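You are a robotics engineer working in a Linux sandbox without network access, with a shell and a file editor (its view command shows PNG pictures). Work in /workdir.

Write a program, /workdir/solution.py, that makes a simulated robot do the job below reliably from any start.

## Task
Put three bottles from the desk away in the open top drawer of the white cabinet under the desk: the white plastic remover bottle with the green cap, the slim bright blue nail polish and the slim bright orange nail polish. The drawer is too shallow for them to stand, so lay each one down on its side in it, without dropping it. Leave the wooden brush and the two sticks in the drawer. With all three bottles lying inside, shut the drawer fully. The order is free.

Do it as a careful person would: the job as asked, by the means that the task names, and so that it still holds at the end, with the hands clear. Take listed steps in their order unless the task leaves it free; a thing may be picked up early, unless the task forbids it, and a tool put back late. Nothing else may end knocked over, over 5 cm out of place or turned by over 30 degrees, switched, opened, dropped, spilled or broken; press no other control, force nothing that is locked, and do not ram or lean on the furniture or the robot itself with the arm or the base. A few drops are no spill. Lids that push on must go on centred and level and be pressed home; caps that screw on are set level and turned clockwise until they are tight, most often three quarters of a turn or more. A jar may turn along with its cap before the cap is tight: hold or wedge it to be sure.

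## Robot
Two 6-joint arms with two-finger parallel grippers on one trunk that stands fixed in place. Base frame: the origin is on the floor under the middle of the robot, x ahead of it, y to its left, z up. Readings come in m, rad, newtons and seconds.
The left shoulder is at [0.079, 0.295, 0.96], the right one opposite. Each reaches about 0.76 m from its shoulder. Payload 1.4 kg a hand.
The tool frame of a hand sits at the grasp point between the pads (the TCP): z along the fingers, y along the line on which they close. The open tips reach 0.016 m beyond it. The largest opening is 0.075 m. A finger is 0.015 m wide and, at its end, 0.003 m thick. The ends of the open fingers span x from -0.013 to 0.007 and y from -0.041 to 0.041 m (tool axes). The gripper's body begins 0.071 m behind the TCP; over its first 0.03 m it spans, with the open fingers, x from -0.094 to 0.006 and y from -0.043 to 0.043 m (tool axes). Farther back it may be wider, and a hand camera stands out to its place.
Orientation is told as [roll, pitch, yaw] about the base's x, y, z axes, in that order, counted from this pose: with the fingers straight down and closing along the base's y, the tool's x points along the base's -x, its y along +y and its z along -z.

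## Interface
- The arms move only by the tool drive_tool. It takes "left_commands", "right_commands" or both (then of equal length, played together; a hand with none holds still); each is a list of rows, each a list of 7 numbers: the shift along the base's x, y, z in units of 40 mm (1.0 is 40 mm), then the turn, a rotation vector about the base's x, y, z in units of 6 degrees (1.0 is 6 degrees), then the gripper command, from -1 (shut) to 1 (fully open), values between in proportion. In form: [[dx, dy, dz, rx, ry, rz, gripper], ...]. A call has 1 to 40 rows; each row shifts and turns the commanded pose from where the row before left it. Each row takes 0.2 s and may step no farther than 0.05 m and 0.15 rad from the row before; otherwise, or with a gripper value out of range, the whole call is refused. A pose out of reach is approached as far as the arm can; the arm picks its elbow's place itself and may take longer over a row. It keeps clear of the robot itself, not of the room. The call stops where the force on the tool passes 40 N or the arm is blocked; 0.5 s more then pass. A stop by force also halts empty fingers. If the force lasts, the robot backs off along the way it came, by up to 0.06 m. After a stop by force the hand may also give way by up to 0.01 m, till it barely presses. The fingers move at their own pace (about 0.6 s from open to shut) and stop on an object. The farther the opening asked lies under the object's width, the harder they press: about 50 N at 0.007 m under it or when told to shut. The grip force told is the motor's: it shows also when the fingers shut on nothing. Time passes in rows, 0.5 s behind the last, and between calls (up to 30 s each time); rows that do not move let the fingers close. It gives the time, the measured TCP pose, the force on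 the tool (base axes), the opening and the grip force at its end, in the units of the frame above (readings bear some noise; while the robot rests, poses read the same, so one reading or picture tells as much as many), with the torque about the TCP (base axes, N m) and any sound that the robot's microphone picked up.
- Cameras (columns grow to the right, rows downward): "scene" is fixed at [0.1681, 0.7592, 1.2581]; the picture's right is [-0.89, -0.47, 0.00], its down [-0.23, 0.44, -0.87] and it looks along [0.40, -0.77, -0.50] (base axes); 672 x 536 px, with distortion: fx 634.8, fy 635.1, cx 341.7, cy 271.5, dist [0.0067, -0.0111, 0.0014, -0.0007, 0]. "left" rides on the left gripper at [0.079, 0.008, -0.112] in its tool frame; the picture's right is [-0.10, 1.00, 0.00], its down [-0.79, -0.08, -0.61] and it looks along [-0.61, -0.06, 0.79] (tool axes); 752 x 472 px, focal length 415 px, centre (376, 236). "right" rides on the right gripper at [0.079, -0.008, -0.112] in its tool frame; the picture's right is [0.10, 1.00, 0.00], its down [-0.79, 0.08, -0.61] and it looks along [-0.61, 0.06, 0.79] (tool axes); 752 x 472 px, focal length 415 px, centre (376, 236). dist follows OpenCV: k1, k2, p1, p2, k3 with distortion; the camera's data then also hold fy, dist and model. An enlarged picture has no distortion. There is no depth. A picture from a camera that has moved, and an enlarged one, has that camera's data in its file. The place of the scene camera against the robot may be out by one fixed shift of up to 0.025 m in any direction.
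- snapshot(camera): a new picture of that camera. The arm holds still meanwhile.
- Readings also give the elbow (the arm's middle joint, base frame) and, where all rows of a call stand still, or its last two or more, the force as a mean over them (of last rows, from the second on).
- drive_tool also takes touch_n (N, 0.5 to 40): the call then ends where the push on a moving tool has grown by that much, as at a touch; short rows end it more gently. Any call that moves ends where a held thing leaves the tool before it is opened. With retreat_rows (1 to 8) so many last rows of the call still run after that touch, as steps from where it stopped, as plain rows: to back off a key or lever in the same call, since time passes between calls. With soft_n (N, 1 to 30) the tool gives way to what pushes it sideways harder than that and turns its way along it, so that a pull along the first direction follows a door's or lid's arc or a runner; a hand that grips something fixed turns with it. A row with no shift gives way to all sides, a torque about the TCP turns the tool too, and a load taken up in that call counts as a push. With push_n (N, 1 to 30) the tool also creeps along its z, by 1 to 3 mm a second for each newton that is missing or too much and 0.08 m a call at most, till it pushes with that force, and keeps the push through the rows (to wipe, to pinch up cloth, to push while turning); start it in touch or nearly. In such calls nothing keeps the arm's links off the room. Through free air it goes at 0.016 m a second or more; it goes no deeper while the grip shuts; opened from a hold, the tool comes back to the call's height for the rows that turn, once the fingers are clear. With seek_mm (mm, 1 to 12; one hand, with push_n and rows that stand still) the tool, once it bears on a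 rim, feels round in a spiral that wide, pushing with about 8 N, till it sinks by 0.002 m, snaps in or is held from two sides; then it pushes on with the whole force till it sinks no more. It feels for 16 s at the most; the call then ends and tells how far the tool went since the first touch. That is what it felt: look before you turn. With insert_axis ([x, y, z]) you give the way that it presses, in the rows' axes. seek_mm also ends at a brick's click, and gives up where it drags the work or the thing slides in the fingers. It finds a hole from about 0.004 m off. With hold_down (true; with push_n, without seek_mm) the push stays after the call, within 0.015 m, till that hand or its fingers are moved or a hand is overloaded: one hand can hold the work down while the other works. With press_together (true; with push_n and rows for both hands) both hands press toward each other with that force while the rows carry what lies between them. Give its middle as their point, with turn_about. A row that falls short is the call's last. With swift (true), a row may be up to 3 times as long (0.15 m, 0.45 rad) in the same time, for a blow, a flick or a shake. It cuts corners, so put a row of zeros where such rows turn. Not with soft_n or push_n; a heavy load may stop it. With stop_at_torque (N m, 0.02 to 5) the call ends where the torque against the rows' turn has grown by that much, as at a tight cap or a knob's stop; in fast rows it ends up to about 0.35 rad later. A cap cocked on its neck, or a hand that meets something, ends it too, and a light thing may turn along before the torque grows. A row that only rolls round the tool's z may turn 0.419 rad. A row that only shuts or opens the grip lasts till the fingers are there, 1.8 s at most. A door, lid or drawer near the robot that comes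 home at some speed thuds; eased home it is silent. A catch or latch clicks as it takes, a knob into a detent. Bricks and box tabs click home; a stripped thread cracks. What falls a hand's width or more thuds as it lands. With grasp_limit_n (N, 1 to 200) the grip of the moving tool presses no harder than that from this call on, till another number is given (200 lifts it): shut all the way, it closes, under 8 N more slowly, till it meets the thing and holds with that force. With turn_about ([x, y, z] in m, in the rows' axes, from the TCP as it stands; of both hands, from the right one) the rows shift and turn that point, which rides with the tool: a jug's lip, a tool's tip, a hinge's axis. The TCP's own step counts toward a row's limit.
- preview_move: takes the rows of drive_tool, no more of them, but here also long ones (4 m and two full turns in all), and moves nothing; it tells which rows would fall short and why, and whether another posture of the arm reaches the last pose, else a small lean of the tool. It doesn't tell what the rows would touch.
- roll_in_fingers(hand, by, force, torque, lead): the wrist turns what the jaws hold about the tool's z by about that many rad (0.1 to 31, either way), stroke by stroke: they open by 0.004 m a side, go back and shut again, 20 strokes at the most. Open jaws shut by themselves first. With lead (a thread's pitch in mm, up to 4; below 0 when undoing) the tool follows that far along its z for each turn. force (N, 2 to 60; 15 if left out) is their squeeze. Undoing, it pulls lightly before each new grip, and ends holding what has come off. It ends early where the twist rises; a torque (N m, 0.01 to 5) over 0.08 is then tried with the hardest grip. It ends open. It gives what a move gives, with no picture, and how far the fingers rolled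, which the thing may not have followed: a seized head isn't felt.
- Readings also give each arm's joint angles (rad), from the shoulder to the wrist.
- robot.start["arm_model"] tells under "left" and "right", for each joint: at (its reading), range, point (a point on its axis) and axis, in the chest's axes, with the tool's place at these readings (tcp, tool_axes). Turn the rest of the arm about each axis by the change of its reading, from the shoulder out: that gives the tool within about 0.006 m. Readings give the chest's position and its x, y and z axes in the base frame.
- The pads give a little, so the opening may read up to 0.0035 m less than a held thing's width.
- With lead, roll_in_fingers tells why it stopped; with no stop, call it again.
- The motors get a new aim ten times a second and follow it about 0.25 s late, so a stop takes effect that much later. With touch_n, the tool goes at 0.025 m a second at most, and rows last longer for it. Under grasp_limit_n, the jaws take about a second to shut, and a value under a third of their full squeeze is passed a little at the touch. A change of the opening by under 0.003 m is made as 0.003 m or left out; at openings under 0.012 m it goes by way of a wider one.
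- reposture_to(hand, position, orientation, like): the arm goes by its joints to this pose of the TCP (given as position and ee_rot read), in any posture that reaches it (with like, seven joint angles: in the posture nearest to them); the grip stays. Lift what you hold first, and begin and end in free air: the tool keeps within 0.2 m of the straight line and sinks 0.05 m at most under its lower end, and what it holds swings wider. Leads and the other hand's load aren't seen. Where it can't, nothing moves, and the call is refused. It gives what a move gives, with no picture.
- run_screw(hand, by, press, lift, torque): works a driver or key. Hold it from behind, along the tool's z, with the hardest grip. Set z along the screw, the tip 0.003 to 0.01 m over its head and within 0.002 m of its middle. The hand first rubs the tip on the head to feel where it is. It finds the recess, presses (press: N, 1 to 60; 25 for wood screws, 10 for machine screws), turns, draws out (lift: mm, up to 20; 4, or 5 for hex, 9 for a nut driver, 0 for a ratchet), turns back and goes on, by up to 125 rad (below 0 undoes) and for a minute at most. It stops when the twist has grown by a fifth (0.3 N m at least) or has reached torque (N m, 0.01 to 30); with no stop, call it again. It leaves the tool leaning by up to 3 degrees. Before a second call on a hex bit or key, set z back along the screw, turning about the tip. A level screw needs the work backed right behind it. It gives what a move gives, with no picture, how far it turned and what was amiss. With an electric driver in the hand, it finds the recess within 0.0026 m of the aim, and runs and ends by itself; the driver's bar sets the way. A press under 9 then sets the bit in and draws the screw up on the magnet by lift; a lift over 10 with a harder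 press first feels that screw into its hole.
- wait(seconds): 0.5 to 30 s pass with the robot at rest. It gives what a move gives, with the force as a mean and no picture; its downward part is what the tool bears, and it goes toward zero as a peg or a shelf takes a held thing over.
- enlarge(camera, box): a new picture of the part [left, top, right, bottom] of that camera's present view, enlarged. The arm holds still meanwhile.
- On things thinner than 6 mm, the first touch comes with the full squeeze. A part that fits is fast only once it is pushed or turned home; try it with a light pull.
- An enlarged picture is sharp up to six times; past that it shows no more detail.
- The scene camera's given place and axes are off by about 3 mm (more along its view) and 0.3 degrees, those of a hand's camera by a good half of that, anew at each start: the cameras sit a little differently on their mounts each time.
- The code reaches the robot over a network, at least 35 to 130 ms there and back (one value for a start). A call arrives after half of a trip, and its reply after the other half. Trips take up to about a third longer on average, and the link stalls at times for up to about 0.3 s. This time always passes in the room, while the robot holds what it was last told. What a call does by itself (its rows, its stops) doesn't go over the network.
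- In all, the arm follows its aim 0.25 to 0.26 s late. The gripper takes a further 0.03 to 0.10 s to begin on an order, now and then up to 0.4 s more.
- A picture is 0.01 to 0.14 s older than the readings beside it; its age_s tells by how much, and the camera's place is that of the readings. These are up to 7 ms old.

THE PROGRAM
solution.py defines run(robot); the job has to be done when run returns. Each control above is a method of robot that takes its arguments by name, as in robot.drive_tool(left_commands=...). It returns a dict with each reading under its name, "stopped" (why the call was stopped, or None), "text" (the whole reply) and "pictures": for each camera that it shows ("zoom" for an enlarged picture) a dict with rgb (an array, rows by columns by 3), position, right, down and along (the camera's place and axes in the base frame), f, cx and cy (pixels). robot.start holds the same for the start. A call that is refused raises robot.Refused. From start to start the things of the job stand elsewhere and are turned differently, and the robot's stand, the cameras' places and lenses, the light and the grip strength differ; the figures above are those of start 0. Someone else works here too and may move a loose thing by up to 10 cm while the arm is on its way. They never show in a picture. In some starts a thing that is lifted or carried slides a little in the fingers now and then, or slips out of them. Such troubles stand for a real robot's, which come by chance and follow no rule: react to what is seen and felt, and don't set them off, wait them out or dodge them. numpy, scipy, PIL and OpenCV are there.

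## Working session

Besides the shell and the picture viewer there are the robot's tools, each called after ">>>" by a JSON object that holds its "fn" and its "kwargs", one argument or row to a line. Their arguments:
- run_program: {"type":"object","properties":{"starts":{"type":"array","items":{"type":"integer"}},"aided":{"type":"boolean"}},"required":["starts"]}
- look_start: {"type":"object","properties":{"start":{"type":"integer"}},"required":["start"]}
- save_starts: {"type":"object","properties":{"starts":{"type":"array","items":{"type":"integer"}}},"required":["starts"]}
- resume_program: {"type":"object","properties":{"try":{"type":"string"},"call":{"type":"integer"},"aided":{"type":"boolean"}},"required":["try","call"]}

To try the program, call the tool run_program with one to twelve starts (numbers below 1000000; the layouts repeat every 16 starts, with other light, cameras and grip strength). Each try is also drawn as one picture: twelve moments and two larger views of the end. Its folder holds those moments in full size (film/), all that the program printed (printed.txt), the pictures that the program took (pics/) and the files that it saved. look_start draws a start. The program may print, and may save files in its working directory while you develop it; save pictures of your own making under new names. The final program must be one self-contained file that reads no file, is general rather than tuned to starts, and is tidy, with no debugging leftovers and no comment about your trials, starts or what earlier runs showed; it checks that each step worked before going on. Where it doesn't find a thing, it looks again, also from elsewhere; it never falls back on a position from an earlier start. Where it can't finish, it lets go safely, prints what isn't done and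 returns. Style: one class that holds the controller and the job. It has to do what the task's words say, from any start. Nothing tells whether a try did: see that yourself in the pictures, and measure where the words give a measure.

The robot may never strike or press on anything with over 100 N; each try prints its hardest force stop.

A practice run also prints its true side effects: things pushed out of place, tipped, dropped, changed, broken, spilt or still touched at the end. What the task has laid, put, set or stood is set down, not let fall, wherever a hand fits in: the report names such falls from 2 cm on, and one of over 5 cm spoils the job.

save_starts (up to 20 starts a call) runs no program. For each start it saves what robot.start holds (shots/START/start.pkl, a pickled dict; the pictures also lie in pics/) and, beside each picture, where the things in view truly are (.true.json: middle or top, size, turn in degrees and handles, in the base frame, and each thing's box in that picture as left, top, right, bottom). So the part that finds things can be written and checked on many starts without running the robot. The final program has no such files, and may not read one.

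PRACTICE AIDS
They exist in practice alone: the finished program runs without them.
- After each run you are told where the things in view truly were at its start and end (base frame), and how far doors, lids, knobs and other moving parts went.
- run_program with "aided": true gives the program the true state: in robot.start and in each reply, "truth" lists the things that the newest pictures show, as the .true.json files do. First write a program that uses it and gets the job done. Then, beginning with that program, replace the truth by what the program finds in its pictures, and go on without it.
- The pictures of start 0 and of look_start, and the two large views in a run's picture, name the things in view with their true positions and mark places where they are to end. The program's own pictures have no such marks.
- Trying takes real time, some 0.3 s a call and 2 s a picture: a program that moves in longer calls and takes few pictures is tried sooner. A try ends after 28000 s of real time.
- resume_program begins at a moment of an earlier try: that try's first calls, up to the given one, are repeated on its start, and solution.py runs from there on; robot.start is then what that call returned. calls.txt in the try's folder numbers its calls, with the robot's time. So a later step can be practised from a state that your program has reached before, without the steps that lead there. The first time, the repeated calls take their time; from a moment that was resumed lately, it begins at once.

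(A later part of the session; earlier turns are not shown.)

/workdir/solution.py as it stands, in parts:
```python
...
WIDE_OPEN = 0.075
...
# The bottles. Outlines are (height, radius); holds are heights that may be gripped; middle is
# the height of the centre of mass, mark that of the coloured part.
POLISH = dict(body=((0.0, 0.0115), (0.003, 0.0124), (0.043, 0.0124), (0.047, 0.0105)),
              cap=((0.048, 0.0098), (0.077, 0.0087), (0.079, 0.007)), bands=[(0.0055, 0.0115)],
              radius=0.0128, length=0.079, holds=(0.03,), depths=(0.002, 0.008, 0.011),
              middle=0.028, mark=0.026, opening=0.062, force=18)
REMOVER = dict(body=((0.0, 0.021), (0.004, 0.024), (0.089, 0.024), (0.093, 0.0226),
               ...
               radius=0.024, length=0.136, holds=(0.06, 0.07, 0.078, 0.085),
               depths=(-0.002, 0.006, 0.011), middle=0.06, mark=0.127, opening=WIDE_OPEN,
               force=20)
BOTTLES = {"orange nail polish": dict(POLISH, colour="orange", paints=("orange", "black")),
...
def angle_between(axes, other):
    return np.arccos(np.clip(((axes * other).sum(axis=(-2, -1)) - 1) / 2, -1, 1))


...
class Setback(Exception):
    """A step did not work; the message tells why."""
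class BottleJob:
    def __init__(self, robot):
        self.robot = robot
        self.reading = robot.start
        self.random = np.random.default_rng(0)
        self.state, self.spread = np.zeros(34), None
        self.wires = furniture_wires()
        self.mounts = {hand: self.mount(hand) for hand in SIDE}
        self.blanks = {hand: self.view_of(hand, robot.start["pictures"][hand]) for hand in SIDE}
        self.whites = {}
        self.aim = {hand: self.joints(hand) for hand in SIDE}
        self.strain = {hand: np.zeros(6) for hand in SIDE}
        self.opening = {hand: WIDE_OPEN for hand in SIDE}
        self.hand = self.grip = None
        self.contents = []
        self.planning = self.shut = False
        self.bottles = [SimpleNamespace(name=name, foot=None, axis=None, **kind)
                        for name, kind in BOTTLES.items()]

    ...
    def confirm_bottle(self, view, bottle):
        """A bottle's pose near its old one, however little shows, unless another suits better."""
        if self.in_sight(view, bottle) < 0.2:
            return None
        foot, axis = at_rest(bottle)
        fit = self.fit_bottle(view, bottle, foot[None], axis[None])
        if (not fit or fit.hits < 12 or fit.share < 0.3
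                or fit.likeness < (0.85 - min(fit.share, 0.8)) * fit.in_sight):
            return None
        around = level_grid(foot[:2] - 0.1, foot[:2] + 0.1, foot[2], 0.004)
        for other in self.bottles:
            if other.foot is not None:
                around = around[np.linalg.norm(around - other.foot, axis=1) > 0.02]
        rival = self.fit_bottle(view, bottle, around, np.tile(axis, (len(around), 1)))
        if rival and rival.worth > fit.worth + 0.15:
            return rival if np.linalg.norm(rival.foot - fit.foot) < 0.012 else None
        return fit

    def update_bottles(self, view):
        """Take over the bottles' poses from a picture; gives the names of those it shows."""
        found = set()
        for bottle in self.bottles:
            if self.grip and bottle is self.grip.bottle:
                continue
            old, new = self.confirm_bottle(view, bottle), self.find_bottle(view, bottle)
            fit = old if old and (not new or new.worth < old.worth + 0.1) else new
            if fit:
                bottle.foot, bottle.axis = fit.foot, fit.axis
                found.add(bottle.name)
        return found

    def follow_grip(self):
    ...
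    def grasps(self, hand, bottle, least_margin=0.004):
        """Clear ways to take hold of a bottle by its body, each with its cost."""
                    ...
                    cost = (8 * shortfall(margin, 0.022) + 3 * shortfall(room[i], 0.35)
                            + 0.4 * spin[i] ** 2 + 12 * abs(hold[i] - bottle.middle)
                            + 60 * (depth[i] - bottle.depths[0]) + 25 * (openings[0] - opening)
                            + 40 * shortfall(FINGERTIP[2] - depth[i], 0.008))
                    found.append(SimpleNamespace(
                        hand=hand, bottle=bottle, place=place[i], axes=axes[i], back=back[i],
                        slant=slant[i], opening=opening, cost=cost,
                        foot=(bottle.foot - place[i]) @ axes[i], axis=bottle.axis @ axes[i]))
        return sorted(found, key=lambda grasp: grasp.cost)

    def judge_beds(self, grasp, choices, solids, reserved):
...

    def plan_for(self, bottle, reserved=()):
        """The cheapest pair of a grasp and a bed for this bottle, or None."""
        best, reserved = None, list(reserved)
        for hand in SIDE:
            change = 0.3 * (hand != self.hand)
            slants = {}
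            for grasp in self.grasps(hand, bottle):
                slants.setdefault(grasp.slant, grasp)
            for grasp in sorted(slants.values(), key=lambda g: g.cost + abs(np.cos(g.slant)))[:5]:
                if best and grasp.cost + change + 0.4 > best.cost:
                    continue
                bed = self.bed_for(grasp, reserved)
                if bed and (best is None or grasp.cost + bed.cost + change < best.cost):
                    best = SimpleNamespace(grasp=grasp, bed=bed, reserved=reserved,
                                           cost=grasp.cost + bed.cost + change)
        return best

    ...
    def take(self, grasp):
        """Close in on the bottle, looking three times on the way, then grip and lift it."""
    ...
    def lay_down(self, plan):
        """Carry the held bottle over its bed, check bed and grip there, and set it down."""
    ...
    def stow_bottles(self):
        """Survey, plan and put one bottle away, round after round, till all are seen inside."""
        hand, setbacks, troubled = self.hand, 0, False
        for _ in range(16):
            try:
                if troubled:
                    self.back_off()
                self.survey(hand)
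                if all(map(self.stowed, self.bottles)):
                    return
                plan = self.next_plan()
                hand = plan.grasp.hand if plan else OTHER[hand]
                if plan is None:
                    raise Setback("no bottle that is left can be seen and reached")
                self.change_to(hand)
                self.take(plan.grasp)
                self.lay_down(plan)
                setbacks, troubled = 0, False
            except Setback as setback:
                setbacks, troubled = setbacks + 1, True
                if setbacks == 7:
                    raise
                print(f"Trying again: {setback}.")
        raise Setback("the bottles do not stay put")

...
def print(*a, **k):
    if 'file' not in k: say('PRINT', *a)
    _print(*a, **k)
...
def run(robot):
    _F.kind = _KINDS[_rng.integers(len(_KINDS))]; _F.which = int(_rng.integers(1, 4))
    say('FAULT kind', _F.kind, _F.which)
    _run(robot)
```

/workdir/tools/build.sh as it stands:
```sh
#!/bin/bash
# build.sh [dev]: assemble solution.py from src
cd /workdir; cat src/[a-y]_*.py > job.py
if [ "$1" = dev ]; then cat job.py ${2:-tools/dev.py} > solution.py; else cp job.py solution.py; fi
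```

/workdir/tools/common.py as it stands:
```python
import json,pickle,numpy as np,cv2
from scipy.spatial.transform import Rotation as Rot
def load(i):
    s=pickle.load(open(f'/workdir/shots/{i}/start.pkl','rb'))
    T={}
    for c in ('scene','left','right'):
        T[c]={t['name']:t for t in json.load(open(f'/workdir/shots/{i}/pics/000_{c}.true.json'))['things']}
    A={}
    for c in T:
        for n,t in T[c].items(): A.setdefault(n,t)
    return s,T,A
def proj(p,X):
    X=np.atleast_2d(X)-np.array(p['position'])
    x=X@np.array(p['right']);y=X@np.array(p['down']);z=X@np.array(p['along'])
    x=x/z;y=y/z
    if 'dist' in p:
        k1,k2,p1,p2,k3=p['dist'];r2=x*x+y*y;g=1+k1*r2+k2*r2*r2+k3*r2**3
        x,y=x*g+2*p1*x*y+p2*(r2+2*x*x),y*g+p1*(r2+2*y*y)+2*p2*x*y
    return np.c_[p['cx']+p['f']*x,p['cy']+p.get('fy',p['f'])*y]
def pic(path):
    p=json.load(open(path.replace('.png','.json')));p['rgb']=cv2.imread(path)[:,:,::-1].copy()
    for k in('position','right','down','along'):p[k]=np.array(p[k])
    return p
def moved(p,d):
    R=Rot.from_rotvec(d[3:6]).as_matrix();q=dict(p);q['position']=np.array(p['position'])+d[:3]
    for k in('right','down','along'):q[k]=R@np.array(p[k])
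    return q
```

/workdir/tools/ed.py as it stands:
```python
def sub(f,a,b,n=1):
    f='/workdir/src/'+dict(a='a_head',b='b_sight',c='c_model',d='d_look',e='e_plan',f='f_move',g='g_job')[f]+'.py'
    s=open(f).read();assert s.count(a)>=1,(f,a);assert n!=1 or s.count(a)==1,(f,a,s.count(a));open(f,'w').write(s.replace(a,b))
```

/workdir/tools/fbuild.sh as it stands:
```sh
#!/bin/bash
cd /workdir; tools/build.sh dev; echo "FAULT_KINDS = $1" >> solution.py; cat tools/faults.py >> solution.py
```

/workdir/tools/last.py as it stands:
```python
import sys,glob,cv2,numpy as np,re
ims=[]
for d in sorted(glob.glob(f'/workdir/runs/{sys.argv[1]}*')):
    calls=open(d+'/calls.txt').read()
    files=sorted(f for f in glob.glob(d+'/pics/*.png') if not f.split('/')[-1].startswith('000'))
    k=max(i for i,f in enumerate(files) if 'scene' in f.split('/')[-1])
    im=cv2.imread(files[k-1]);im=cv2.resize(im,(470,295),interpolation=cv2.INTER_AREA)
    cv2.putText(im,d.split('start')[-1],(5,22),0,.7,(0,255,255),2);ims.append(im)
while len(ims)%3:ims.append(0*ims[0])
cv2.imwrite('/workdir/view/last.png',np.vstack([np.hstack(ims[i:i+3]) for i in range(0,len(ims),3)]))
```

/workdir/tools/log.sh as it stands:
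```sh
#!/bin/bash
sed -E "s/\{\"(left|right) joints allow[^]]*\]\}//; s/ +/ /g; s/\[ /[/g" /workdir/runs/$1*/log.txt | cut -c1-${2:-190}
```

```bash
cd /workdir/tools; cp -r ../src /tmp/src_026; cat > /tmp/e1.py <<'E'
from ed import sub
sub('a', """# the height of the centre of mass, mark that of the coloured part.
""", """# the height of the centre of mass, mark that of the coloured part. proof is how well colours and
# edges together must match, more for the white bottle, as the desk is white too.
""")
sub('a', "middle=0.028, mark=0.026, opening=0.062, force=18)", "middle=0.028, mark=0.026, proof=0.6, opening=0.062, force=18)")
sub('a', """mark=0.127, opening=WIDE_OPEN,
               force=20)""", """mark=0.127, proof=0.85,
               opening=WIDE_OPEN, force=20)""")
sub('d', "(0.85 - min(fit.share, 0.8))", "(bottle.proof - min(fit.share, 0.8))")
sub('c', "        self.contents = []\n", "        self.contents, self.failed = [], []\n")
sub('e', "        return sorted(found, key=lambda grasp: grasp.cost)\n", "        return found\n")
sub('e', """            slants = {}
            for grasp in self.grasps(hand, bottle):
                slants.setdefault(grasp.slant, grasp)
""", """            grasps, slants = self.grasps(hand, bottle), {}
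            for grasp in grasps:
                grasp.cost += self.misgivings(grasp)
            for grasp in sorted(grasps, key=lambda grasp: grasp.cost):
                slants.setdefault(grasp.slant, grasp)
""")
sub('e', """    def plan_for(self""", '''    def misgivings(self, grasp):
        """The extra cost of a grasp if others much like it have failed more than once."""
        alike = sum(old.bottle is grasp.bottle and angle_between(old.axes, grasp.axes) < 0.5
                    for old in self.failed)
        return 2 * max(alike - 1, 0)

    def plan_for(self''')
sub('g', """                self.take(plan.grasp)
                self.lay_down(plan)
                setbacks, troubled = 0, False
""", """                self.failed.append(plan.grasp)
                self.take(plan.grasp)
                self.lay_down(plan)
                self.failed.pop()
                setbacks, troubled = 0, False
""")
E
PYTHONPATH=. python /tmp/e1.py; awk 'length>100' ../src/*.py; cd ..; tools/fbuild.sh "['tip']"; sed -i 's/_F.which = int(_rng.integers(1, 4))/_F.which = 1/' solution.py; cd tools; export OMP_NUM_THREADS=1 OPENBLAS_NUM_THREADS=1; timeout 500 python offline.py 1 13
```

```text
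 1 oR c 1.2 s90 r0.34 (-217,-102,  91) b0.7 L62 | bL c 1.9 s80 r0.62 (-221,  -3, -88) b1.4 L62 | rL c 1.2 s70 r0.82 ( -72,  26,-128) b1.1 L62 34
13 oR c 2.1 s90 r0.30 (-213,-100,  96) b1.5 L62 | bL c 2.3 s80 r0.41 (-216, -14,  41) b1.8 L62 | rL c 2.4 s75 r0.77 ( -63,  31,-133) b2.0 L62 29
```

```bash
cd /workdir/tools; cat > /tmp/e2.py <<'E'
from ed import sub
sub('g', """                self.failed.append(plan.grasp)
                self.take(plan.grasp)
                self.lay_down(plan)
                self.failed.pop()
""", """                self.take(plan.grasp)
                self.lay_down(plan)
""")
sub('g', """        for _ in range(16):
            try:
""", """        for _ in range(16):
            plan = None
            try:
""")
sub('g', """                print(f"Trying again: {setback}.")
        raise Setback("the bottles do not stay put")
""", """                if plan:
                    self.failed.append(plan.grasp)
                print(f"Trying again: {setback}.")
        raise Setback("the bottles do not stay put")
""")
E
PYTHONPATH=. python /tmp/e2.py; cd ..; tools/fbuild.sh "['tip']"; sed -i 's/_F.which = int(_rng.integers(1, 4))/_F.which = 1/' solution.py; grep -n "_F.which = " solution.py; grep -n -A28 "def stow_bottles" solution.py
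```

```text
1860:    _F.kind = _KINDS[_rng.integers(len(_KINDS))]; _F.which = 1
1542:    def stow_bottles(self):
1543-        """Survey, plan and put one bottle away, round after round, till all are seen inside."""
1544-        hand, setbacks, troubled = self.hand, 0, False
1545-        for _ in range(16):
1546-            plan = None
1547-            try:
1548-                if troubled:
1549-                    self.back_off()
1550-                self.survey(hand)
1551-                if all(map(self.stowed, self.bottles)):
1552-                    return
1553-                plan = self.next_plan()
1554-                hand = plan.grasp.hand if plan else OTHER[hand]
1555-                if plan is None:
1556-                    raise Setback("no bottle that is left can be seen and reached")
1557-                self.change_to(hand)
1558-                self.take(plan.grasp)
1559-                self.lay_down(plan)
1560-                setbacks, troubled = 0, False
1561-            except Setback as setback:
1562-                setbacks, troubled = setbacks + 1, True
1563-                if setbacks == 7:
1564-                    raise
1565-                if plan:
1566-                    self.failed.append(plan.grasp)
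1567-                print(f"Trying again: {setback}.")
1568-        raise Setback("the bottles do not stay put")
1569-
1570-    def plan_push(self, hand):
```

>>> {"fn": "run_program", "kwargs": {
  "starts": [81,82,83,87,90,91]
}}

```text
start 81: the program ran to its end; ended at 477 s after 147 calls; force stops 0; side effects: none; picture: runs/027_start81/film.png
truly, at the start (base frame, m): tangerine nail polish middle [0.63, 0.085, 0.769], turned -90.0 degrees; top pedestal drawer inside top [0.593, 0.07, 0.49], turned -90.0 degrees; cobalt nail polish middle [0.68, 0.02, 0.769], turned -90.0 degrees; polish remover bottle middle [0.694, 0.183, 0.806], turned 9.0 degrees; top pedestal drawer middle [0.533, 0.07, 0.503], slid to 0.3 (shut 0.0, open 0.455); tangerine nail polish brush cap middle [0.63, 0.085, 0.783], turned -90.0 degrees; lid middle [0.694, 0.183, 0.867], turned 9.0 degrees; cobalt nail polish brush cap middle [0.68, 0.02, 0.783], turned -90.0 degrees
truly, at the end (base frame, m): top pedestal drawer middle [0.833, 0.07, 0.503], slid to -0.0 (shut 0.0, open 0.455); top chest drawer middle [0.15, -0.742, 0.81], slid to -0.0 (shut 0.0, open 0.343)
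truly, parts that move: top pedestal drawer slides from 0 (shut) to 455 (open) mm: 300 at the start, -0 to 300 on the way, -0 at the end; magnifier lens turns from 0 (shut) to 80 (open) degrees: 0 at the start, 0 to 0 on the way, 0 at the end; middle pedestal drawer slides from 0 (shut) to 455 (open) mm: 0 at the start, 0 to 0 on the way, 0 at the end; top chest drawer slides from 0 (shut) to 343 (open) mm: -0 at the start, -0 to -0 on the way, -0 at the end
FAULT tip orange nail polish
Trying again: the orange nail polish slipped out of the fingers.

start 82: the program ran to its end; ended at 469 s after 138 calls; force stops 0; side effects: none; picture: runs/027_start82/film.png
truly, at the start (base frame, m): tangerine nail polish middle [0.63, -0.015, 0.769], turned -90.0 degrees; top pedestal drawer inside top [0.593, -0.03, 0.49], turned -90.0 degrees; cobalt nail polish middle [0.68, -0.08, 0.769], turned -90.0 degrees; polish remover bottle middle [0.628, 0.066, 0.806], turned -27.0 degrees; top pedestal drawer middle [0.533, -0.03, 0.503], slid to 0.3 (shut 0.0, open 0.455); lid middle [0.628, 0.066, 0.867], turned -27.0 degrees; tangerine nail polish brush cap middle [0.63, -0.015, 0.783], turned -90.0 degrees; cobalt nail polish brush cap middle [0.68, -0.08, 0.783], turned -90.0 degrees
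truly, at the end (base frame, m): tangerine nail polish middle [0.712, -0.143, 0.503], turned -1.0 degrees; polish remover bottle middle [0.87, -0.084, 0.514], turned 27.0 degrees; top pedestal drawer middle [0.833, -0.03, 0.503], slid to -0.0 (shut 0.0, open 0.455)
truly, parts that move: top pedestal drawer slides from 0 (shut) to 455 (open) mm: 300 at the start, -0 to 300 on the way, -0 at the end; middle pedestal drawer slides from 0 (shut) to 455 (open) mm: 0 at the start, 0 to 0 on the way, 0 at the end; magnifier lens turns from 0 (shut) to 80 (open) degrees: 0 at the start, 0 to 0 on the way, 0 at the end
FAULT tip remover bottle
Trying again: the remover bottle slipped out of the fingers.

start 83: the program ran to its end; ended at 510 s after 162 calls; force stops 0; side effects: none; picture: runs/027_start83/film.png
truly, at the start (base frame, m): tangerine nail polish middle [0.58, 0.085, 0.769], turned -90.0 degrees; top pedestal drawer inside top [0.543, 0.07, 0.49], turned -90.0 degrees; cobalt nail polish middle [0.63, 0.02, 0.769], turned -90.0 degrees; polish remover bottle middle [0.644, 0.157, 0.806], turned 76.0 degrees; top pedestal drawer middle [0.483, 0.07, 0.503], slid to 0.3 (shut 0.0, open 0.455); tangerine nail polish brush cap middle [0.58, 0.085, 0.783], turned -90.0 degrees; lid middle [0.644, 0.157, 0.867], turned 76.0 degrees; cobalt nail polish brush cap middle [0.63, 0.02, 0.783], turned -90.0 degrees
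truly, at the end (base frame, m): top pedestal drawer middle [0.783, 0.07, 0.503], slid to -0.0 (shut 0.0, open 0.455); top chest drawer middle [0.1, -0.742, 0.81], slid to -0.0 (shut 0.0, open 0.343)
truly, parts that move: top pedestal drawer slides from 0 (shut) to 455 (open) mm: 300 at the start, -0 to 300 on the way, -0 at the end; top chest drawer slides from 0 (shut) to 343 (open) mm: -0 at the start, -0 to -0 on the way, -0 at the end; magnifier lens turns from 0 (shut) to 80 (open) degrees: 0 at the start, 0 to 0 on the way, 0 at the end; shaker switch turns from -11 (shut) to 11 (open) degrees: -11 at the start, -11 to -11 on the way, -11 at the end; middle pedestal drawer slides from 0 (shut) to 455 (open) mm: 0 at the start, 0 to 0 on the way, 0 at the end
FAULT tip orange nail polish
Trying again: the orange nail polish slipped out of the fingers.

start 87: the program ran to its end; ended at 544 s after 170 calls; force stops 0; side effects: none; picture: runs/027_start87/film.png
truly, at the start (base frame, m): tangerine nail polish middle [0.63, 0.085, 0.769], turned -90.0 degrees; top pedestal drawer inside top [0.593, 0.07, 0.49], turned -90.0 degrees; cobalt nail polish middle [0.68, 0.02, 0.769], turned -90.0 degrees; polish remover bottle middle [0.689, 0.295, 0.806], turned 89.0 degrees; top pedestal drawer middle [0.533, 0.07, 0.503], slid to 0.3 (shut 0.0, open 0.455); tangerine nail polish brush cap middle [0.63, 0.085, 0.783], turned -90.0 degrees; lid middle [0.689, 0.295, 0.867], turned 89.0 degrees; cobalt nail polish brush cap middle [0.68, 0.02, 0.783], turned -90.0 degrees
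truly, at the end (base frame, m): top pedestal drawer middle [0.833, 0.07, 0.503], slid to -0.0 (shut 0.0, open 0.455); top chest drawer middle [0.15, -0.742, 0.81], slid to -0.0 (shut 0.0, open 0.343)
truly, parts that move: top pedestal drawer slides from 0 (shut) to 455 (open) mm: 300 at the start, 0 to 300.1 on the way, -0 at the end; magnifier lens turns from 0 (shut) to 80 (open) degrees: 0 at the start, 0 to 0 on the way, 0 at the end; middle pedestal drawer slides from 0 (shut) to 455 (open) mm: 0 at the start, 0 to 0 on the way, 0 at the end; top chest drawer slides from 0 (shut) to 343 (open) mm: -0 at the start, -0 to -0 on the way, -0 at the end
FAULT tip orange nail polish
Trying again: the orange nail polish slipped out of the fingers.
Trying again: the orange nail polish is no longer where it was.
Trying again: the orange nail polish is no longer where it was.

start 90: the program ran to its end; ended at 457 s after 142 calls; force stops 0; side effects: none; picture: runs/027_start90/film.png
truly, at the start (base frame, m): tangerine nail polish middle [0.63, -0.015, 0.769], turned -90.0 degrees; top pedestal drawer inside top [0.593, -0.03, 0.49], turned -90.0 degrees; cobalt nail polish middle [0.68, -0.08, 0.769], turned -90.0 degrees; polish remover bottle middle [0.714, 0.043, 0.806], turned -76.0 degrees; top pedestal drawer middle [0.533, -0.03, 0.503], slid to 0.3 (shut 0.0, open 0.455); tangerine nail polish brush cap middle [0.63, -0.015, 0.783], turned -90.0 degrees; lid middle [0.714, 0.043, 0.867], turned -76.0 degrees; cobalt nail polish brush cap middle [0.68, -0.08, 0.783], turned -90.0 degrees
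truly, at the end (base frame, m): tangerine nail polish middle [0.709, -0.114, 0.503], turned 5.0 degrees; cobalt nail polish middle [0.876, -0.13, 0.503], turned 15.0 degrees; polish remover bottle middle [0.857, 0.002, 0.514], turned -166.0 degrees; top pedestal drawer middle [0.833, -0.03, 0.503], slid to -0.0 (shut 0.0, open 0.455)
truly, parts that move: top pedestal drawer slides from 0 (shut) to 455 (open) mm: 300 at the start, -0 to 300 on the way, -0 at the end; middle pedestal drawer slides from 0 (shut) to 455 (open) mm: 0 at the start, 0 to 0 on the way, 0 at the end; shaker switch turns from -11 (shut) to 11 (open) degrees: -11 at the start, -11 to -11 on the way, -11 at the end
FAULT tip orange nail polish
Trying again: the orange nail polish slipped out of the fingers.

start 91: the program ran to its end; ended at 492 s after 157 calls; force stops 0; side effects: none; picture: runs/027_start91/film.png
truly, at the start (base frame, m): tangerine nail polish middle [0.63, 0.085, 0.769], turned -90.0 degrees; top pedestal drawer inside top [0.593, 0.07, 0.49], turned -90.0 degrees; cobalt nail polish middle [0.68, 0.02, 0.769], turned -90.0 degrees; polish remover bottle middle [0.745, 0.222, 0.806], turned 92.0 degrees; top pedestal drawer middle [0.533, 0.07, 0.503], slid to 0.3 (shut 0.0, open 0.455); tangerine nail polish brush cap middle [0.63, 0.085, 0.783], turned -90.0 degrees; lid middle [0.745, 0.222, 0.867], turned 92.0 degrees; cobalt nail polish brush cap middle [0.68, 0.02, 0.783], turned -90.0 degrees
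truly, at the end (base frame, m): top pedestal drawer middle [0.833, 0.07, 0.503], slid to -0.0 (shut 0.0, open 0.455); top chest drawer middle [0.15, -0.742, 0.81], slid to -0.0 (shut 0.0, open 0.343)
truly, parts that move: top pedestal drawer slides from 0 (shut) to 455 (open) mm: 300 at the start, -0 to 300 on the way, -0 at the end; magnifier lens turns from 0 (shut) to 80 (open) degrees: 0 at the start, 0 to 0 on the way, 0 at the end; middle pedestal drawer slides from 0 (shut) to 455 (open) mm: 0 at the start, 0 to 0 on the way, 0 at the end; shaker switch turns from -11 (shut) to 11 (open) degrees: -11 at the start, -11 to -11 on the way, -11 at the end; top chest drawer slides from 0 (shut) to 343 (open) mm: -0 at the start, -0 to -0 on the way, -0 at the end
FAULT tip orange nail polish
Trying again: the orange nail polish slipped out of the fingers.
```

```bash
cd /workdir; export OMP_NUM_THREADS=1 OPENBLAS_NUM_THREADS=1; python tools/last.py 027; tools/log.sh 027_start87 | grep -E "FAULT|PRINT|PLAN|oran (unconf|CONF L|OK L)" | cut -c1-170 | head -40
```

```text
FAULT kind tip 1
PLAN (35s) orange nail polish right cost 1.33 slant 90 foot [30. -0. 2.] op 0.062 | bed [-215.6 -102.9] hd 91 tilt 5 lean 2 c 0.7 place [-215.3 -112.6 507.5]
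FAULT dropped orange nail polish at [3.7 16.5 741. ]
PRINT Trying again: the orange nail polish slipped out of the fingers.
 oran unconf S l-0.40/1.00 r-0.37 s0.08 [-11.2 15.7 739.5] [0 0 100]
 oran OK L l1.00/1.00 r2.45 s0.60 [-3.6 -26.5 751.5] [-5 -100 2]
PLAN (35s) blue nail polish left cost 2.25 slant 65 foot [26.3 0. 14.5] op 0.062 | bed [-213.7 -94.9] hd 59 tilt 13 lean -8 c 1.6 place [-219. -103.1 510.9]
 oran CONF L l0.84/0.85 r1.97 s0.80 [-1. -26.9 751.2] [-9 -100 1]
 oran OK L l0.84/0.85 r1.99 s0.82 [0.6 -27.5 750.9] [-10 -99 2]
 oran CONF L l0.82/0.85 r1.96 s0.82 [0.2 -28.2 751.3] [-10 -99 1]
 oran OK L l0.85/0.85 r1.96 s0.82 [6.9 -28.6 751. ] [-21 -98 2]
 oran CONF L l0.77/0.83 r1.80 s0.82 [0.9 -25. 751.9] [-10 -99 1]
 oran OK L l0.77/0.83 r1.71 s0.79 [2.6 -24.6 751.9] [-14 -99 1]
 oran CONF L l1.00/1.00 r2.46 s0.61 [-3.1 -26.4 751.5] [-6 -100 2]
 oran OK L l1.00/1.00 r2.43 s0.60 [-3.8 -26.9 751.8] [-5 -100 2]
PLAN (19s) remover bottle left cost 1.23 slant 70 foot [66.5 -0. 22.1] op 0.075 | bed [-73.9 24. ] hd -129 tilt 7 lean 22 c 1.1 place [-74.7 21.8 518.5]
 oran CONF L l1.00/1.00 r2.44 s0.61 [-3.4 -26.9 751.9] [-6 -100 2]
 oran OK L l1.00/1.00 r2.44 s0.61 [-3.1 -26. 751.4] [-5 -100 1]
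PLAN (2s) orange nail polish left cost 7.61 slant 140 foot [26.4 0. -14.4] op 0.046 | bed [-72.3 105.4] hd 18 tilt -6 lean 3 c 0.3 place [-81.9 101.7 515.8]
 oran unconf L l-0.33/1.00 r0.71 s0.71 [-6.4 -24.9 753. ] [-2 -100 4]
PRINT Trying again: the orange nail polish is no longer where it was.
 oran CONF L l1.00/1.00 r2.43 s0.63 [-3.4 -26.8 752. ] [-6 -100 2]
 oran OK L l1.00/1.00 r2.42 s0.63 [-3.6 -26.6 751.7] [-5 -100 2]
PLAN (2s) orange nail polish left cost 7.48 slant 140 foot [26.4 0. -14.4] op 0.046 | bed [-72.7 112.8] hd 17 tilt -6 lean 2 c 0.3 place [-82.4 109.5 516.2]
 oran unconf L l-0.34/1.00 r0.69 s0.72 [-6.5 -25.7 752.8] [-2 -100 3]
PRINT Trying again: the orange nail polish is no longer where it was.
 oran CONF L l1.00/1.00 r2.44 s0.61 [-3.5 -26.9 751.9] [-5 -100 2]
 oran OK L l1.00/1.00 r2.45 s0.62 [-3.4 -26.8 752. ] [-5 -100 2]
PLAN (2s) orange nail polish right cost 8.82 slant 320 foot [-9.6 0. 28.5] op 0.046 | bed [-218.7 4.2] hd -79 tilt 7 lean 0 c 1.3 place [-221.1 16.8 517.1]
 oran CONF L l0.06/1.00 r1.11 s0.74 [-5.1 -21.3 753.5] [-2 -100 1]
 oran CONF L l0.03/1.00 r1.09 s0.74 [-5.1 -19.6 753.8] [-2 -100 0]
 oran CONF L l0.01/1.00 r0.93 s0.65 [-5.7 -24.4 753.6] [-2 -100 -3]
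 oran CONF L l0.99/1.00 r2.60 s0.61 [-224.1 46.3 501.9] [12 -99 1]
 oran OK L l1.00/1.00 r2.62 s0.59 [-227.1 45.5 502.4] [16 -99 1]
 oran CONF L l0.87/1.00 r1.83 s0.51 [-223.5 47.1 502.2] [14 -99 1]
 oran OK L l0.87/1.00 r1.83 s0.51 [-223.6 47.1 502.3] [15 -99 0]
```

View /workdir/view/last.png

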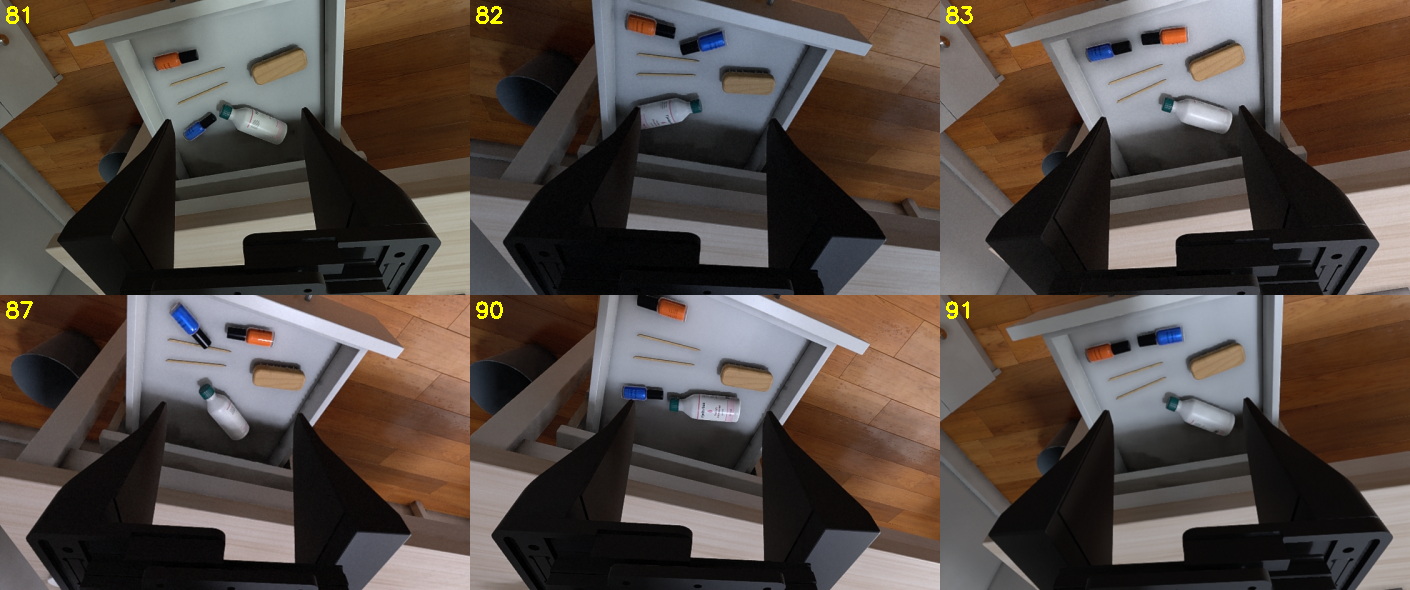

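```bash
cd /workdir; tools/log.sh 027_start87 | awk '/PLAN.*blue/{p=1} /PLAN.*remover/{p=0} p' | grep -v -E "oran|remo" | sed -n '/LAY_DOWN/,$p' | cut -c1-200 | head -40; ls runs/027_start87/pics | head -40
```

```text
LAY_DOWN real 513s
 route left (1.0s) to [-218.7 -87. 608.9] q [-33. 75. 79. 18. 13. -90.] clear [41. 65. 96. 105. 87. 59. 74. 51. 50.]
 #49 t213 l n33 d [-264.1 -42.2 -212.2] at [-214.8 -90. 612.6] F [-3.3, 1.5, 2.6] op 24.3 g14.8 
 #50 t214 l n4 d [-4.6 1.9 -2.9] at [-216.7 -87. 609.3] F [-0.6, -1.2, 1.4] op 24.3 g15.0 
 LOOK left pic14 (2.9s) merit 30 hits 231 share 0.63 prior 1.6 out 300.2 tool moved [3.6 2.7 5. ]
 grip was [26.3 -0. 14.1] [-90. 0. -43.]
 grip L l0.68/0.77 r1.25 s0.70 [-227.7 -108.5 606.2] [49 83 26] now [26.7 0.4 14.3] [-89. 0. -46.]
 contents [-168.5 80.1][48.9 100.9 36. ] [-134.9 -71.5][7.6 106.8 12. ] [-170.3 -70.5][7.1 106.9 12. ] [-128. -105.7][7. 40.8 12. ]
 REBED bed [-213.2 -91.8] hd 55 tilt 16 lean -10 c 1.5 place [-218.1 -99.4 510.7]
SET_DOWN real 541s
 slide to [-218.3 -92.6 549.8]
 #52 t220 l n10 d [-5.8 -11.4 -64. ] at [-218.2 -92.1 548. ] F [-3.9, 2.5, 3.1] op 24.3 g14.9 
 slide to [-218.1 -99.4 524.7]
 #53 t222 l n6 d [-1. -5. -24.5] at [-219.8 -97.9 525.1] F [-3.6, 2.3, 3.9] op 24.3 g14.6 
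 #54 t223 l n4 d [1.3 -0.5 -5.3] at [-217.5 -99.4 519.5] F [-3.9, 2.2, 3.4] op 24.3 g14.9 
 #55 t224 l n4 d [0.9 -1.9 -6.1] at [-217.5 -100.6 515.7] F [-2.8, 3.5, 4.9] op 24.3 g14.9 
 #56 t226 l n4 d [-1.2 3.6 -6.3] at [-217.4 -100. 515.2] F [-4.3, 3.8, 8.5] op 24.3 g14.7 
 #57 t227 l n4 d [1.7 -0.7 -5.9] at [-217.6 -100. 514.5] F [-6.3, 5.4, 12.8] op 24.3 g14.9 
 #58 t228 l n3 d [-0.6 -2.9 12.2] at [-217.5 -100.1 515.8] F [0.2, 1.7, 4.3] op 24.3 g14.3 
 #59 t229 l n2 d [0. 0. 0.] at [-217.4 -100.3 515.9] F [1.1, 1.7, 1.6] op 24.6 g6.5 {'grasp_limit_n': 3} 
 #60 t230 l n2 d [0. 0. 0.] at [-213.1 -103.9 517.3] F [2.1, 1.3, 2.2] op 37.6 g0.0 
 slide to [-213.6 -86.8 615. ]
 #61 t233 l n13 d [1.3 18.4 106.6] at [-221. -82.5 611.9] F [3.0, -1.9, -4.0] op 37.6 g0.0 
SURVEY real 585s
 route left (0.8s) to [-255.1 22.4 847.6] q [-31. 37. 87. 55. 1. -26.] clear [41. 50. 68. 68. 87. 123. 137. 148. 151.]
 #62 t238 l n14 d [-32.8 109.3 233.7] at [-254.5 24.4 846.8] F [2.4, -1.8, -2.4] op 74.5 g0.0 
 LOOK left pic15 (4.2s) merit 38 hits 261 share 0.80 prior 0.4 out 300.7 tool moved [0.2 -2.4 0.4]
 LOOK scene pic16 (6.3s) merit 21 hits 295 share 0.59 prior 0.0 out 300.6 tool moved 
 blue CONF L l1.00/1.00 r2.10 s0.64 [-228.4 -121.6 502.8] [60 80 -2]
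 blue OK L l1.00/1.00 r2.09 s0.62 [-224.5 -124.1 502.4] [55 84 -1]
 contents [-170.3 -70.5][7.1 106.9 12. ] [-167.6 79.8][44.7 98. 36. ] [-174.4 -41.6][6.6 48.2 12. ] [-136.1 -71.6][7.6 106.8 12. ] [-167.6 -105.6][7. 40. 12.]
000_left.json
000_left.png
000_right.json
000_right.png
000_scene.json
000_scene.png
004_left.json
004_left.png
007_left.json
007_left.png
008_scene.json
008_scene.png
013_right.json
013_right.png
016_right.json
016_right.png
019_right.json
019_right.png
022_right.json
022_right.png
042_right.json
042_right.png
043_scene.json
043_scene.png
047_left.json
047_left.png
050_left.json
050_left.png
053_left.json
053_left.png
057_left.json
057_left.png
068_left.json
068_left.png
082_left.json
082_left.png
083_scene.json
083_scene.png
086_left.json
086_left.png
```

```bash
cd /workdir; tools/build.sh; cat tools/build.sh; wc -l solution.py; cmp solution.py job.py && echo same; grep -n -i -E "fault|spy|pickle|open\(|truth|debug|TODO|start [0-9]|trial" solution.py; awk 'length>100' solution.py; python -m py_compile solution.py && echo compiled; grep -n "print(" solution.py; cp solution.py /tmp/final_a.py; python - <<'E'
import ast,random
t=ast.parse(open('/workdir/solution.py').read())
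names=[n.name for n in ast.walk(t) if isinstance(n,ast.FunctionDef)]
used={n.id for n in ast.walk(t) if isinstance(n,ast.Name) and isinstance(n.ctx,ast.Load)}|{n.attr for n in ast.walk(t) if isinstance(n,ast.Attribute)}
print('unused defs',[n for n in names if n not in used])
tops=[x.id for n in t.body if isinstance(n,ast.Assign) for tg in n.targets for x in ast.walk(tg) if isinstance(x,ast.Name)]
print('unused consts',[n for n in tops if n not in used])
random.seed(7);L=list(range(16));random.shuffle(L);print([16*random.randrange(700,60000)+l for l in L])
E
```

```text
#!/bin/bash
# build.sh [dev]: assemble solution.py from src
cd /workdir; cat src/[a-y]_*.py > job.py
if [ "$1" = dev ]; then cat job.py ${2:-tools/dev.py} > solution.py; else cp job.py solution.py; fi
1710 solution.py
same
527:        self.random = np.random.default_rng(0)
765:        fit = max(filter(None, fits), key=lambda fit: fit.merit, default=None)
871:        return max(filter(None, fits), key=lambda fit: fit.worth, default=None)
882:        fit = max(filter(None, fits), key=worth, default=None)
1127:                slants.setdefault(grasp.slant, grasp)
1399:        largest = max(waiting, key=lambda bottle: bottle.length, default=None)
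1420:        return q[max(np.flatnonzero(usable), default=0)]
compiled
1567:                print(f"Trying again: {setback}.")
1676:                    print(f"Trying again: {setback}.")
1691:                print(f"Could not take the hand away: {setback}.")
1699:            print(f"Giving up: {setback}.")
1704:                print(f"Not done: the {bottle.name} is not known to lie in the drawer.")
1706:            print("Not done: the drawer is not shut.")
unused defs ['__init__']
unused consts []
[465907, 449694, 84455, 263561, 106317, 589019, 456340, 73173, 878220, 604120, 141009, 245280, 672463, 669110, 622514, 76074]
```

>>> {"fn": "run_program", "kwargs": {
  "starts": [465907,449694,84455,263561,106317,589019,456340,73173]
}}

```text
start 465907: the program ran to its end; ended at 411 s after 126 calls; force stops 0; side effects: none; picture: runs/028_start465907/film.png
truly, at the start (base frame, m): tangerine nail polish middle [0.58, 0.085, 0.769], turned -90.0 degrees; top pedestal drawer inside top [0.543, 0.07, 0.49], turned -90.0 degrees; cobalt nail polish middle [0.63, 0.02, 0.769], turned -90.0 degrees; polish remover bottle middle [0.644, 0.157, 0.806], turned 76.0 degrees; top pedestal drawer middle [0.483, 0.07, 0.503], slid to 0.3 (shut 0.0, open 0.455); tangerine nail polish brush cap middle [0.58, 0.085, 0.783], turned -90.0 degrees; lid middle [0.644, 0.157, 0.867], turned 76.0 degrees; cobalt nail polish brush cap middle [0.63, 0.02, 0.783], turned -90.0 degrees
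truly, at the end (base frame, m): top pedestal drawer middle [0.783, 0.07, 0.503], slid to -0.0 (shut 0.0, open 0.455); top chest drawer middle [0.1, -0.742, 0.81], slid to -0.0 (shut 0.0, open 0.343)
truly, parts that move: top pedestal drawer slides from 0 (shut) to 455 (open) mm: 300 at the start, 0 to 300 on the way, -0 at the end; middle pedestal drawer slides from 0 (shut) to 455 (open) mm: 0 at the start, 0 to 0 on the way, 0 at the end; top chest drawer slides from 0 (shut) to 343 (open) mm: -0 at the start, -0 to -0 on the way, -0 at the end

start 449694: the program ran to its end; ended at 395 s after 117 calls; force stops 0; side effects: none; picture: runs/028_start449694/film.png
truly, at the start (base frame, m): tangerine nail polish middle [0.63, -0.015, 0.769], turned -90.0 degrees; top pedestal drawer inside top [0.593, -0.03, 0.49], turned -90.0 degrees; cobalt nail polish middle [0.68, -0.08, 0.769], turned -90.0 degrees; polish remover bottle middle [0.6, 0.12, 0.806], turned 174.0 degrees; top pedestal drawer middle [0.533, -0.03, 0.503], slid to 0.3 (shut 0.0, open 0.455); lid middle [0.6, 0.12, 0.867], turned 174.0 degrees; tangerine nail polish brush cap middle [0.63, -0.015, 0.783], turned -90.0 degrees; cobalt nail polish brush cap middle [0.68, -0.08, 0.783], turned -90.0 degrees
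truly, at the end (base frame, m): tangerine nail polish middle [0.717, -0.14, 0.503], turned -1.0 degrees; polish remover bottle middle [0.879, -0.065, 0.514], turned -153.0 degrees; top pedestal drawer middle [0.833, -0.03, 0.503], slid to -0.0 (shut 0.0, open 0.455)
truly, parts that move: top pedestal drawer slides from 0 (shut) to 455 (open) mm: 300 at the start, 0 to 300 on the way, -0 at the end; middle pedestal drawer slides from 0 (shut) to 455 (open) mm: 0 at the start, 0 to 0 on the way, 0 at the end; magnifier lens turns from 0 (shut) to 80 (open) degrees: 0 at the start, 0 to 0 on the way, 0 at the end; shaker switch turns from -11 (shut) to 11 (open) degrees: -11 at the start, -11 to -11 on the way, -11 at the end

start 84455: the program ran to its end; ended at 410 s after 123 calls; force stops 0; side effects: none; picture: runs/028_start84455/film.png
truly, at the start (base frame, m): tangerine nail polish middle [0.63, 0.085, 0.769], turned -90.0 degrees; top pedestal drawer inside top [0.593, 0.07, 0.49], turned -90.0 degrees; cobalt nail polish middle [0.68, 0.02, 0.769], turned -90.0 degrees; polish remover bottle middle [0.689, 0.295, 0.806], turned 89.0 degrees; top pedestal drawer middle [0.533, 0.07, 0.503], slid to 0.3 (shut 0.0, open 0.455); tangerine nail polish brush cap middle [0.63, 0.085, 0.783], turned -90.0 degrees; lid middle [0.689, 0.295, 0.867], turned 89.0 degrees; cobalt nail polish brush cap middle [0.68, 0.02, 0.783], turned -90.0 degrees
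truly, at the end (base frame, m): top pedestal drawer middle [0.833, 0.07, 0.503], slid to -0.0 (shut 0.0, open 0.455); top chest drawer middle [0.15, -0.742, 0.81], slid to -0.0 (shut 0.0, open 0.343)
truly, parts that move: top pedestal drawer slides from 0 (shut) to 455 (open) mm: 300 at the start, -0 to 300 on the way, -0 at the end; top chest drawer slides from 0 (shut) to 343 (open) mm: -0 at the start, -0 to -0 on the way, -0 at the end; magnifier lens turns from 0 (shut) to 80 (open) degrees: 0 at the start, 0 to 0 on the way, 0 at the end; shaker switch turns from -11 (shut) to 11 (open) degrees: -11 at the start, -11 to -11 on the way, -11 at the end; middle pedestal drawer slides from 0 (shut) to 455 (open) mm: 0 at the start, 0 to 0 on the way, 0 at the end

start 263561: the program ran to its end; ended at 373 s after 112 calls; force stops 0; side effects: none; picture: runs/028_start263561/film.png
truly, at the start (base frame, m): tangerine nail polish middle [0.63, 0.085, 0.769], turned -90.0 degrees; top pedestal drawer inside top [0.593, 0.07, 0.49], turned -90.0 degrees; cobalt nail polish middle [0.68, 0.02, 0.769], turned -90.0 degrees; polish remover bottle middle [0.801, 0.108, 0.806], turned -106.0 degrees; top pedestal drawer middle [0.533, 0.07, 0.503], slid to 0.3 (shut 0.0, open 0.455); tangerine nail polish brush cap middle [0.63, 0.085, 0.783], turned -90.0 degrees; cobalt nail polish brush cap middle [0.68, 0.02, 0.783], turned -90.0 degrees
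truly, at the end (base frame, m): top pedestal drawer middle [0.833, 0.07, 0.503], slid to -0.0 (shut 0.0, open 0.455); top chest drawer middle [0.15, -0.742, 0.81], slid to -0.0 (shut 0.0, open 0.343)
truly, parts that move: top pedestal drawer slides from 0 (shut) to 455 (open) mm: 300 at the start, -0 to 300 on the way, -0 at the end; top chest drawer slides from 0 (shut) to 343 (open) mm: -0 at the start, -0 to -0 on the way, -0 at the end; middle pedestal drawer slides from 0 (shut) to 455 (open) mm: 0 at the start, 0 to 0 on the way, 0 at the end; magnifier lens turns from 0 (shut) to 80 (open) degrees: 0 at the start, 0 to 0 on the way, 0 at the end; shaker switch turns from -11 (shut) to 11 (open) degrees: -11 at the start, -11 to -11 on the way, -11 at the end; dryer switch turns from -11 (shut) to 11 (open) degrees: -11 at the start, -11 to -11 on the way, -11 at the end; dryer fan turns from 0 (shut) to 360 (open) degrees: 0 at the start, 0 to 0 on the way, 0 at the end; shaker cup slides from -8 (shut) to 8 (open) mm: 0 at the start, 0 to 0 on the way, 0 at the end

start 106317: the program ran to its end; ended at 404 s after 125 calls; force stops 0; side effects: none; picture: runs/028_start106317/film.png
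truly, at the start (base frame, m): tangerine nail polish middle [0.68, 0.085, 0.769], turned -90.0 degrees; top pedestal drawer inside top [0.643, 0.07, 0.49], turned -90.0 degrees; cobalt nail polish middle [0.73, 0.02, 0.769], turned -90.0 degrees; polish remover bottle middle [0.757, 0.298, 0.806], turned 133.0 degrees; top pedestal drawer middle [0.583, 0.07, 0.503], slid to 0.3 (shut 0.0, open 0.455); tangerine nail polish brush cap middle [0.68, 0.085, 0.783], turned -90.0 degrees
truly, at the end (base frame, m): top pedestal drawer middle [0.883, 0.07, 0.503], slid to -0.0 (shut 0.0, open 0.455); top chest drawer middle [0.2, -0.742, 0.81], slid to -0.0 (shut 0.0, open 0.343)
truly, parts that move: top pedestal drawer slides from 0 (shut) to 455 (open) mm: 300 at the start, -0 to 300.1 on the way, -0 at the end; top chest drawer slides from 0 (shut) to 343 (open) mm: -0 at the start, -0 to -0 on the way, -0 at the end; magnifier lens turns from 0 (shut) to 80 (open) degrees: 0 at the start, 0 to 0 on the way, 0 at the end; shaker switch turns from -11 (shut) to 11 (open) degrees: -11 at the start, -11 to -11 on the way, -11 at the end; middle pedestal drawer slides from 0 (shut) to 455 (open) mm: 0 at the start, 0 to 0 on the way, 0 at the end

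start 589019: the program ran to its end; ended at 415 s after 126 calls; force stops 0; side effects: none; picture: runs/028_start589019/film.png
truly, at the start (base frame, m): tangerine nail polish middle [0.63, 0.085, 0.769], turned -90.0 degrees; top pedestal drawer inside top [0.593, 0.07, 0.49], turned -90.0 degrees; cobalt nail polish middle [0.68, 0.02, 0.769], turned -90.0 degrees; polish remover bottle middle [0.745, 0.222, 0.806], turned 92.0 degrees; top pedestal drawer middle [0.533, 0.07, 0.503], slid to 0.3 (shut 0.0, open 0.455); tangerine nail polish brush cap middle [0.63, 0.085, 0.783], turned -90.0 degrees; lid middle [0.745, 0.222, 0.867], turned 92.0 degrees; cobalt nail polish brush cap middle [0.68, 0.02, 0.783], turned -90.0 degrees
truly, at the end (base frame, m): top pedestal drawer middle [0.833, 0.07, 0.503], slid to -0.0 (shut 0.0, open 0.455); top chest drawer middle [0.15, -0.742, 0.81], slid to -0.0 (shut 0.0, open 0.343)
truly, parts that move: top pedestal drawer slides from 0 (shut) to 455 (open) mm: 300 at the start, -0 to 300 on the way, -0 at the end; top chest drawer slides from 0 (shut) to 343 (open) mm: -0 at the start, -0 to -0 on the way, -0 at the end; magnifier lens turns from 0 (shut) to 80 (open) degrees: 0 at the start, 0 to 0 on the way, 0 at the end; shaker switch turns from -11 (shut) to 11 (open) degrees: -11 at the start, -11 to -11 on the way, -11 at the end; middle pedestal drawer slides from 0 (shut) to 455 (open) mm: 0 at the start, 0 to 0 on the way, 0 at the end; dryer switch turns from -11 (shut) to 11 (open) degrees: -11 at the start, -11 to -11 on the way, -11 at the end

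start 456340: the program ran to its end; ended at 411 s after 131 calls; force stops 0; side effects: none; picture: runs/028_start456340/film.png
truly, at the start (base frame, m): tangerine nail polish middle [0.68, 0.035, 0.769], turned -90.0 degrees; top pedestal drawer inside top [0.643, 0.02, 0.49], turned -90.0 degrees; cobalt nail polish middle [0.73, -0.03, 0.769], turned -90.0 degrees; polish remover bottle middle [0.79, 0.092, 0.806], turned 143.0 degrees; top pedestal drawer middle [0.583, 0.02, 0.503], slid to 0.3 (shut 0.0, open 0.455); tangerine nail polish brush cap middle [0.68, 0.035, 0.783], turned -90.0 degrees
truly, at the end (base frame, m): top pedestal drawer middle [0.883, 0.02, 0.503], slid to -0.0 (shut 0.0, open 0.455)
truly, parts that move: top pedestal drawer slides from 0 (shut) to 455 (open) mm: 300 at the start, -0 to 300.1 on the way, -0 at the end; magnifier lens turns from 0 (shut) to 80 (open) degrees: 0 at the start, 0 to 0 on the way, 0 at the end; shaker switch turns from -11 (shut) to 11 (open) degrees: -11 at the start, -11 to -11 on the way, -11 at the end; middle pedestal drawer slides from 0 (shut) to 455 (open) mm: 0 at the start, 0 to 0 on the way, 0 at the end; dryer switch turns from -11 (shut) to 11 (open) degrees: -11 at the start, -11 to -11 on the way, -11 at the end; shaker cup slides from -8 (shut) to 8 (open) mm: 0 at the start, 0 to 0 on the way, 0 at the end

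start 73173: the program ran to its end; ended at 403 s after 124 calls; force stops 0; side effects: none; picture: runs/028_start73173/film.png
truly, at the start (base frame, m): tangerine nail polish middle [0.506, -0.315, 0.769], turned -135.0 degrees; top pedestal drawer inside top [0.469, -0.299, 0.49], turned -135.0 degrees; cobalt nail polish middle [0.495, -0.396, 0.769], turned -135.0 degrees; polish remover bottle middle [0.585, -0.276, 0.806], turned 124.0 degrees; top pedestal drawer middle [0.426, -0.256, 0.503], slid to 0.3 (shut 0.0, open 0.455); tangerine nail polish brush cap middle [0.506, -0.315, 0.783], turned -135.0 degrees; cobalt nail polish brush cap middle [0.495, -0.396, 0.783], turned -135.0 degrees; lid middle [0.585, -0.276, 0.867], turned 124.0 degrees
truly, at the end (base frame, m): tangerine nail polish middle [0.476, -0.463, 0.503], turned -49.0 degrees; cobalt nail polish middle [0.708, -0.449, 0.503], turned -33.0 degrees; top pedestal drawer middle [0.638, -0.468, 0.503], slid to -0.0 (shut 0.0, open 0.455)
truly, parts that move: top pedestal drawer slides from 0 (shut) to 455 (open) mm: 300 at the start, 0 to 300 on the way, -0 at the end; middle pedestal drawer slides from 0 (shut) to 455 (open) mm: 0 at the start, 0 to 0 on the way, 0 at the end; magnifier lens turns from 0 (shut) to 80 (open) degrees: 0 at the start, 0 to 0 on the way, 0 at the end
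```

```bash
cd /workdir; cmp solution.py /tmp/final_a.py && echo unchanged; export OMP_NUM_THREADS=1 OPENBLAS_NUM_THREADS=1; python tools/last.py 028; wc -c runs/028_*/printed.txt
```

```text
unchanged
0 runs/028_start106317/printed.txt
0 runs/028_start263561/printed.txt
0 runs/028_start449694/printed.txt
0 runs/028_start456340/printed.txt
0 runs/028_start465907/printed.txt
0 runs/028_start589019/printed.txt
0 runs/028_start73173/printed.txt
0 runs/028_start84455/printed.txt
0 total
```

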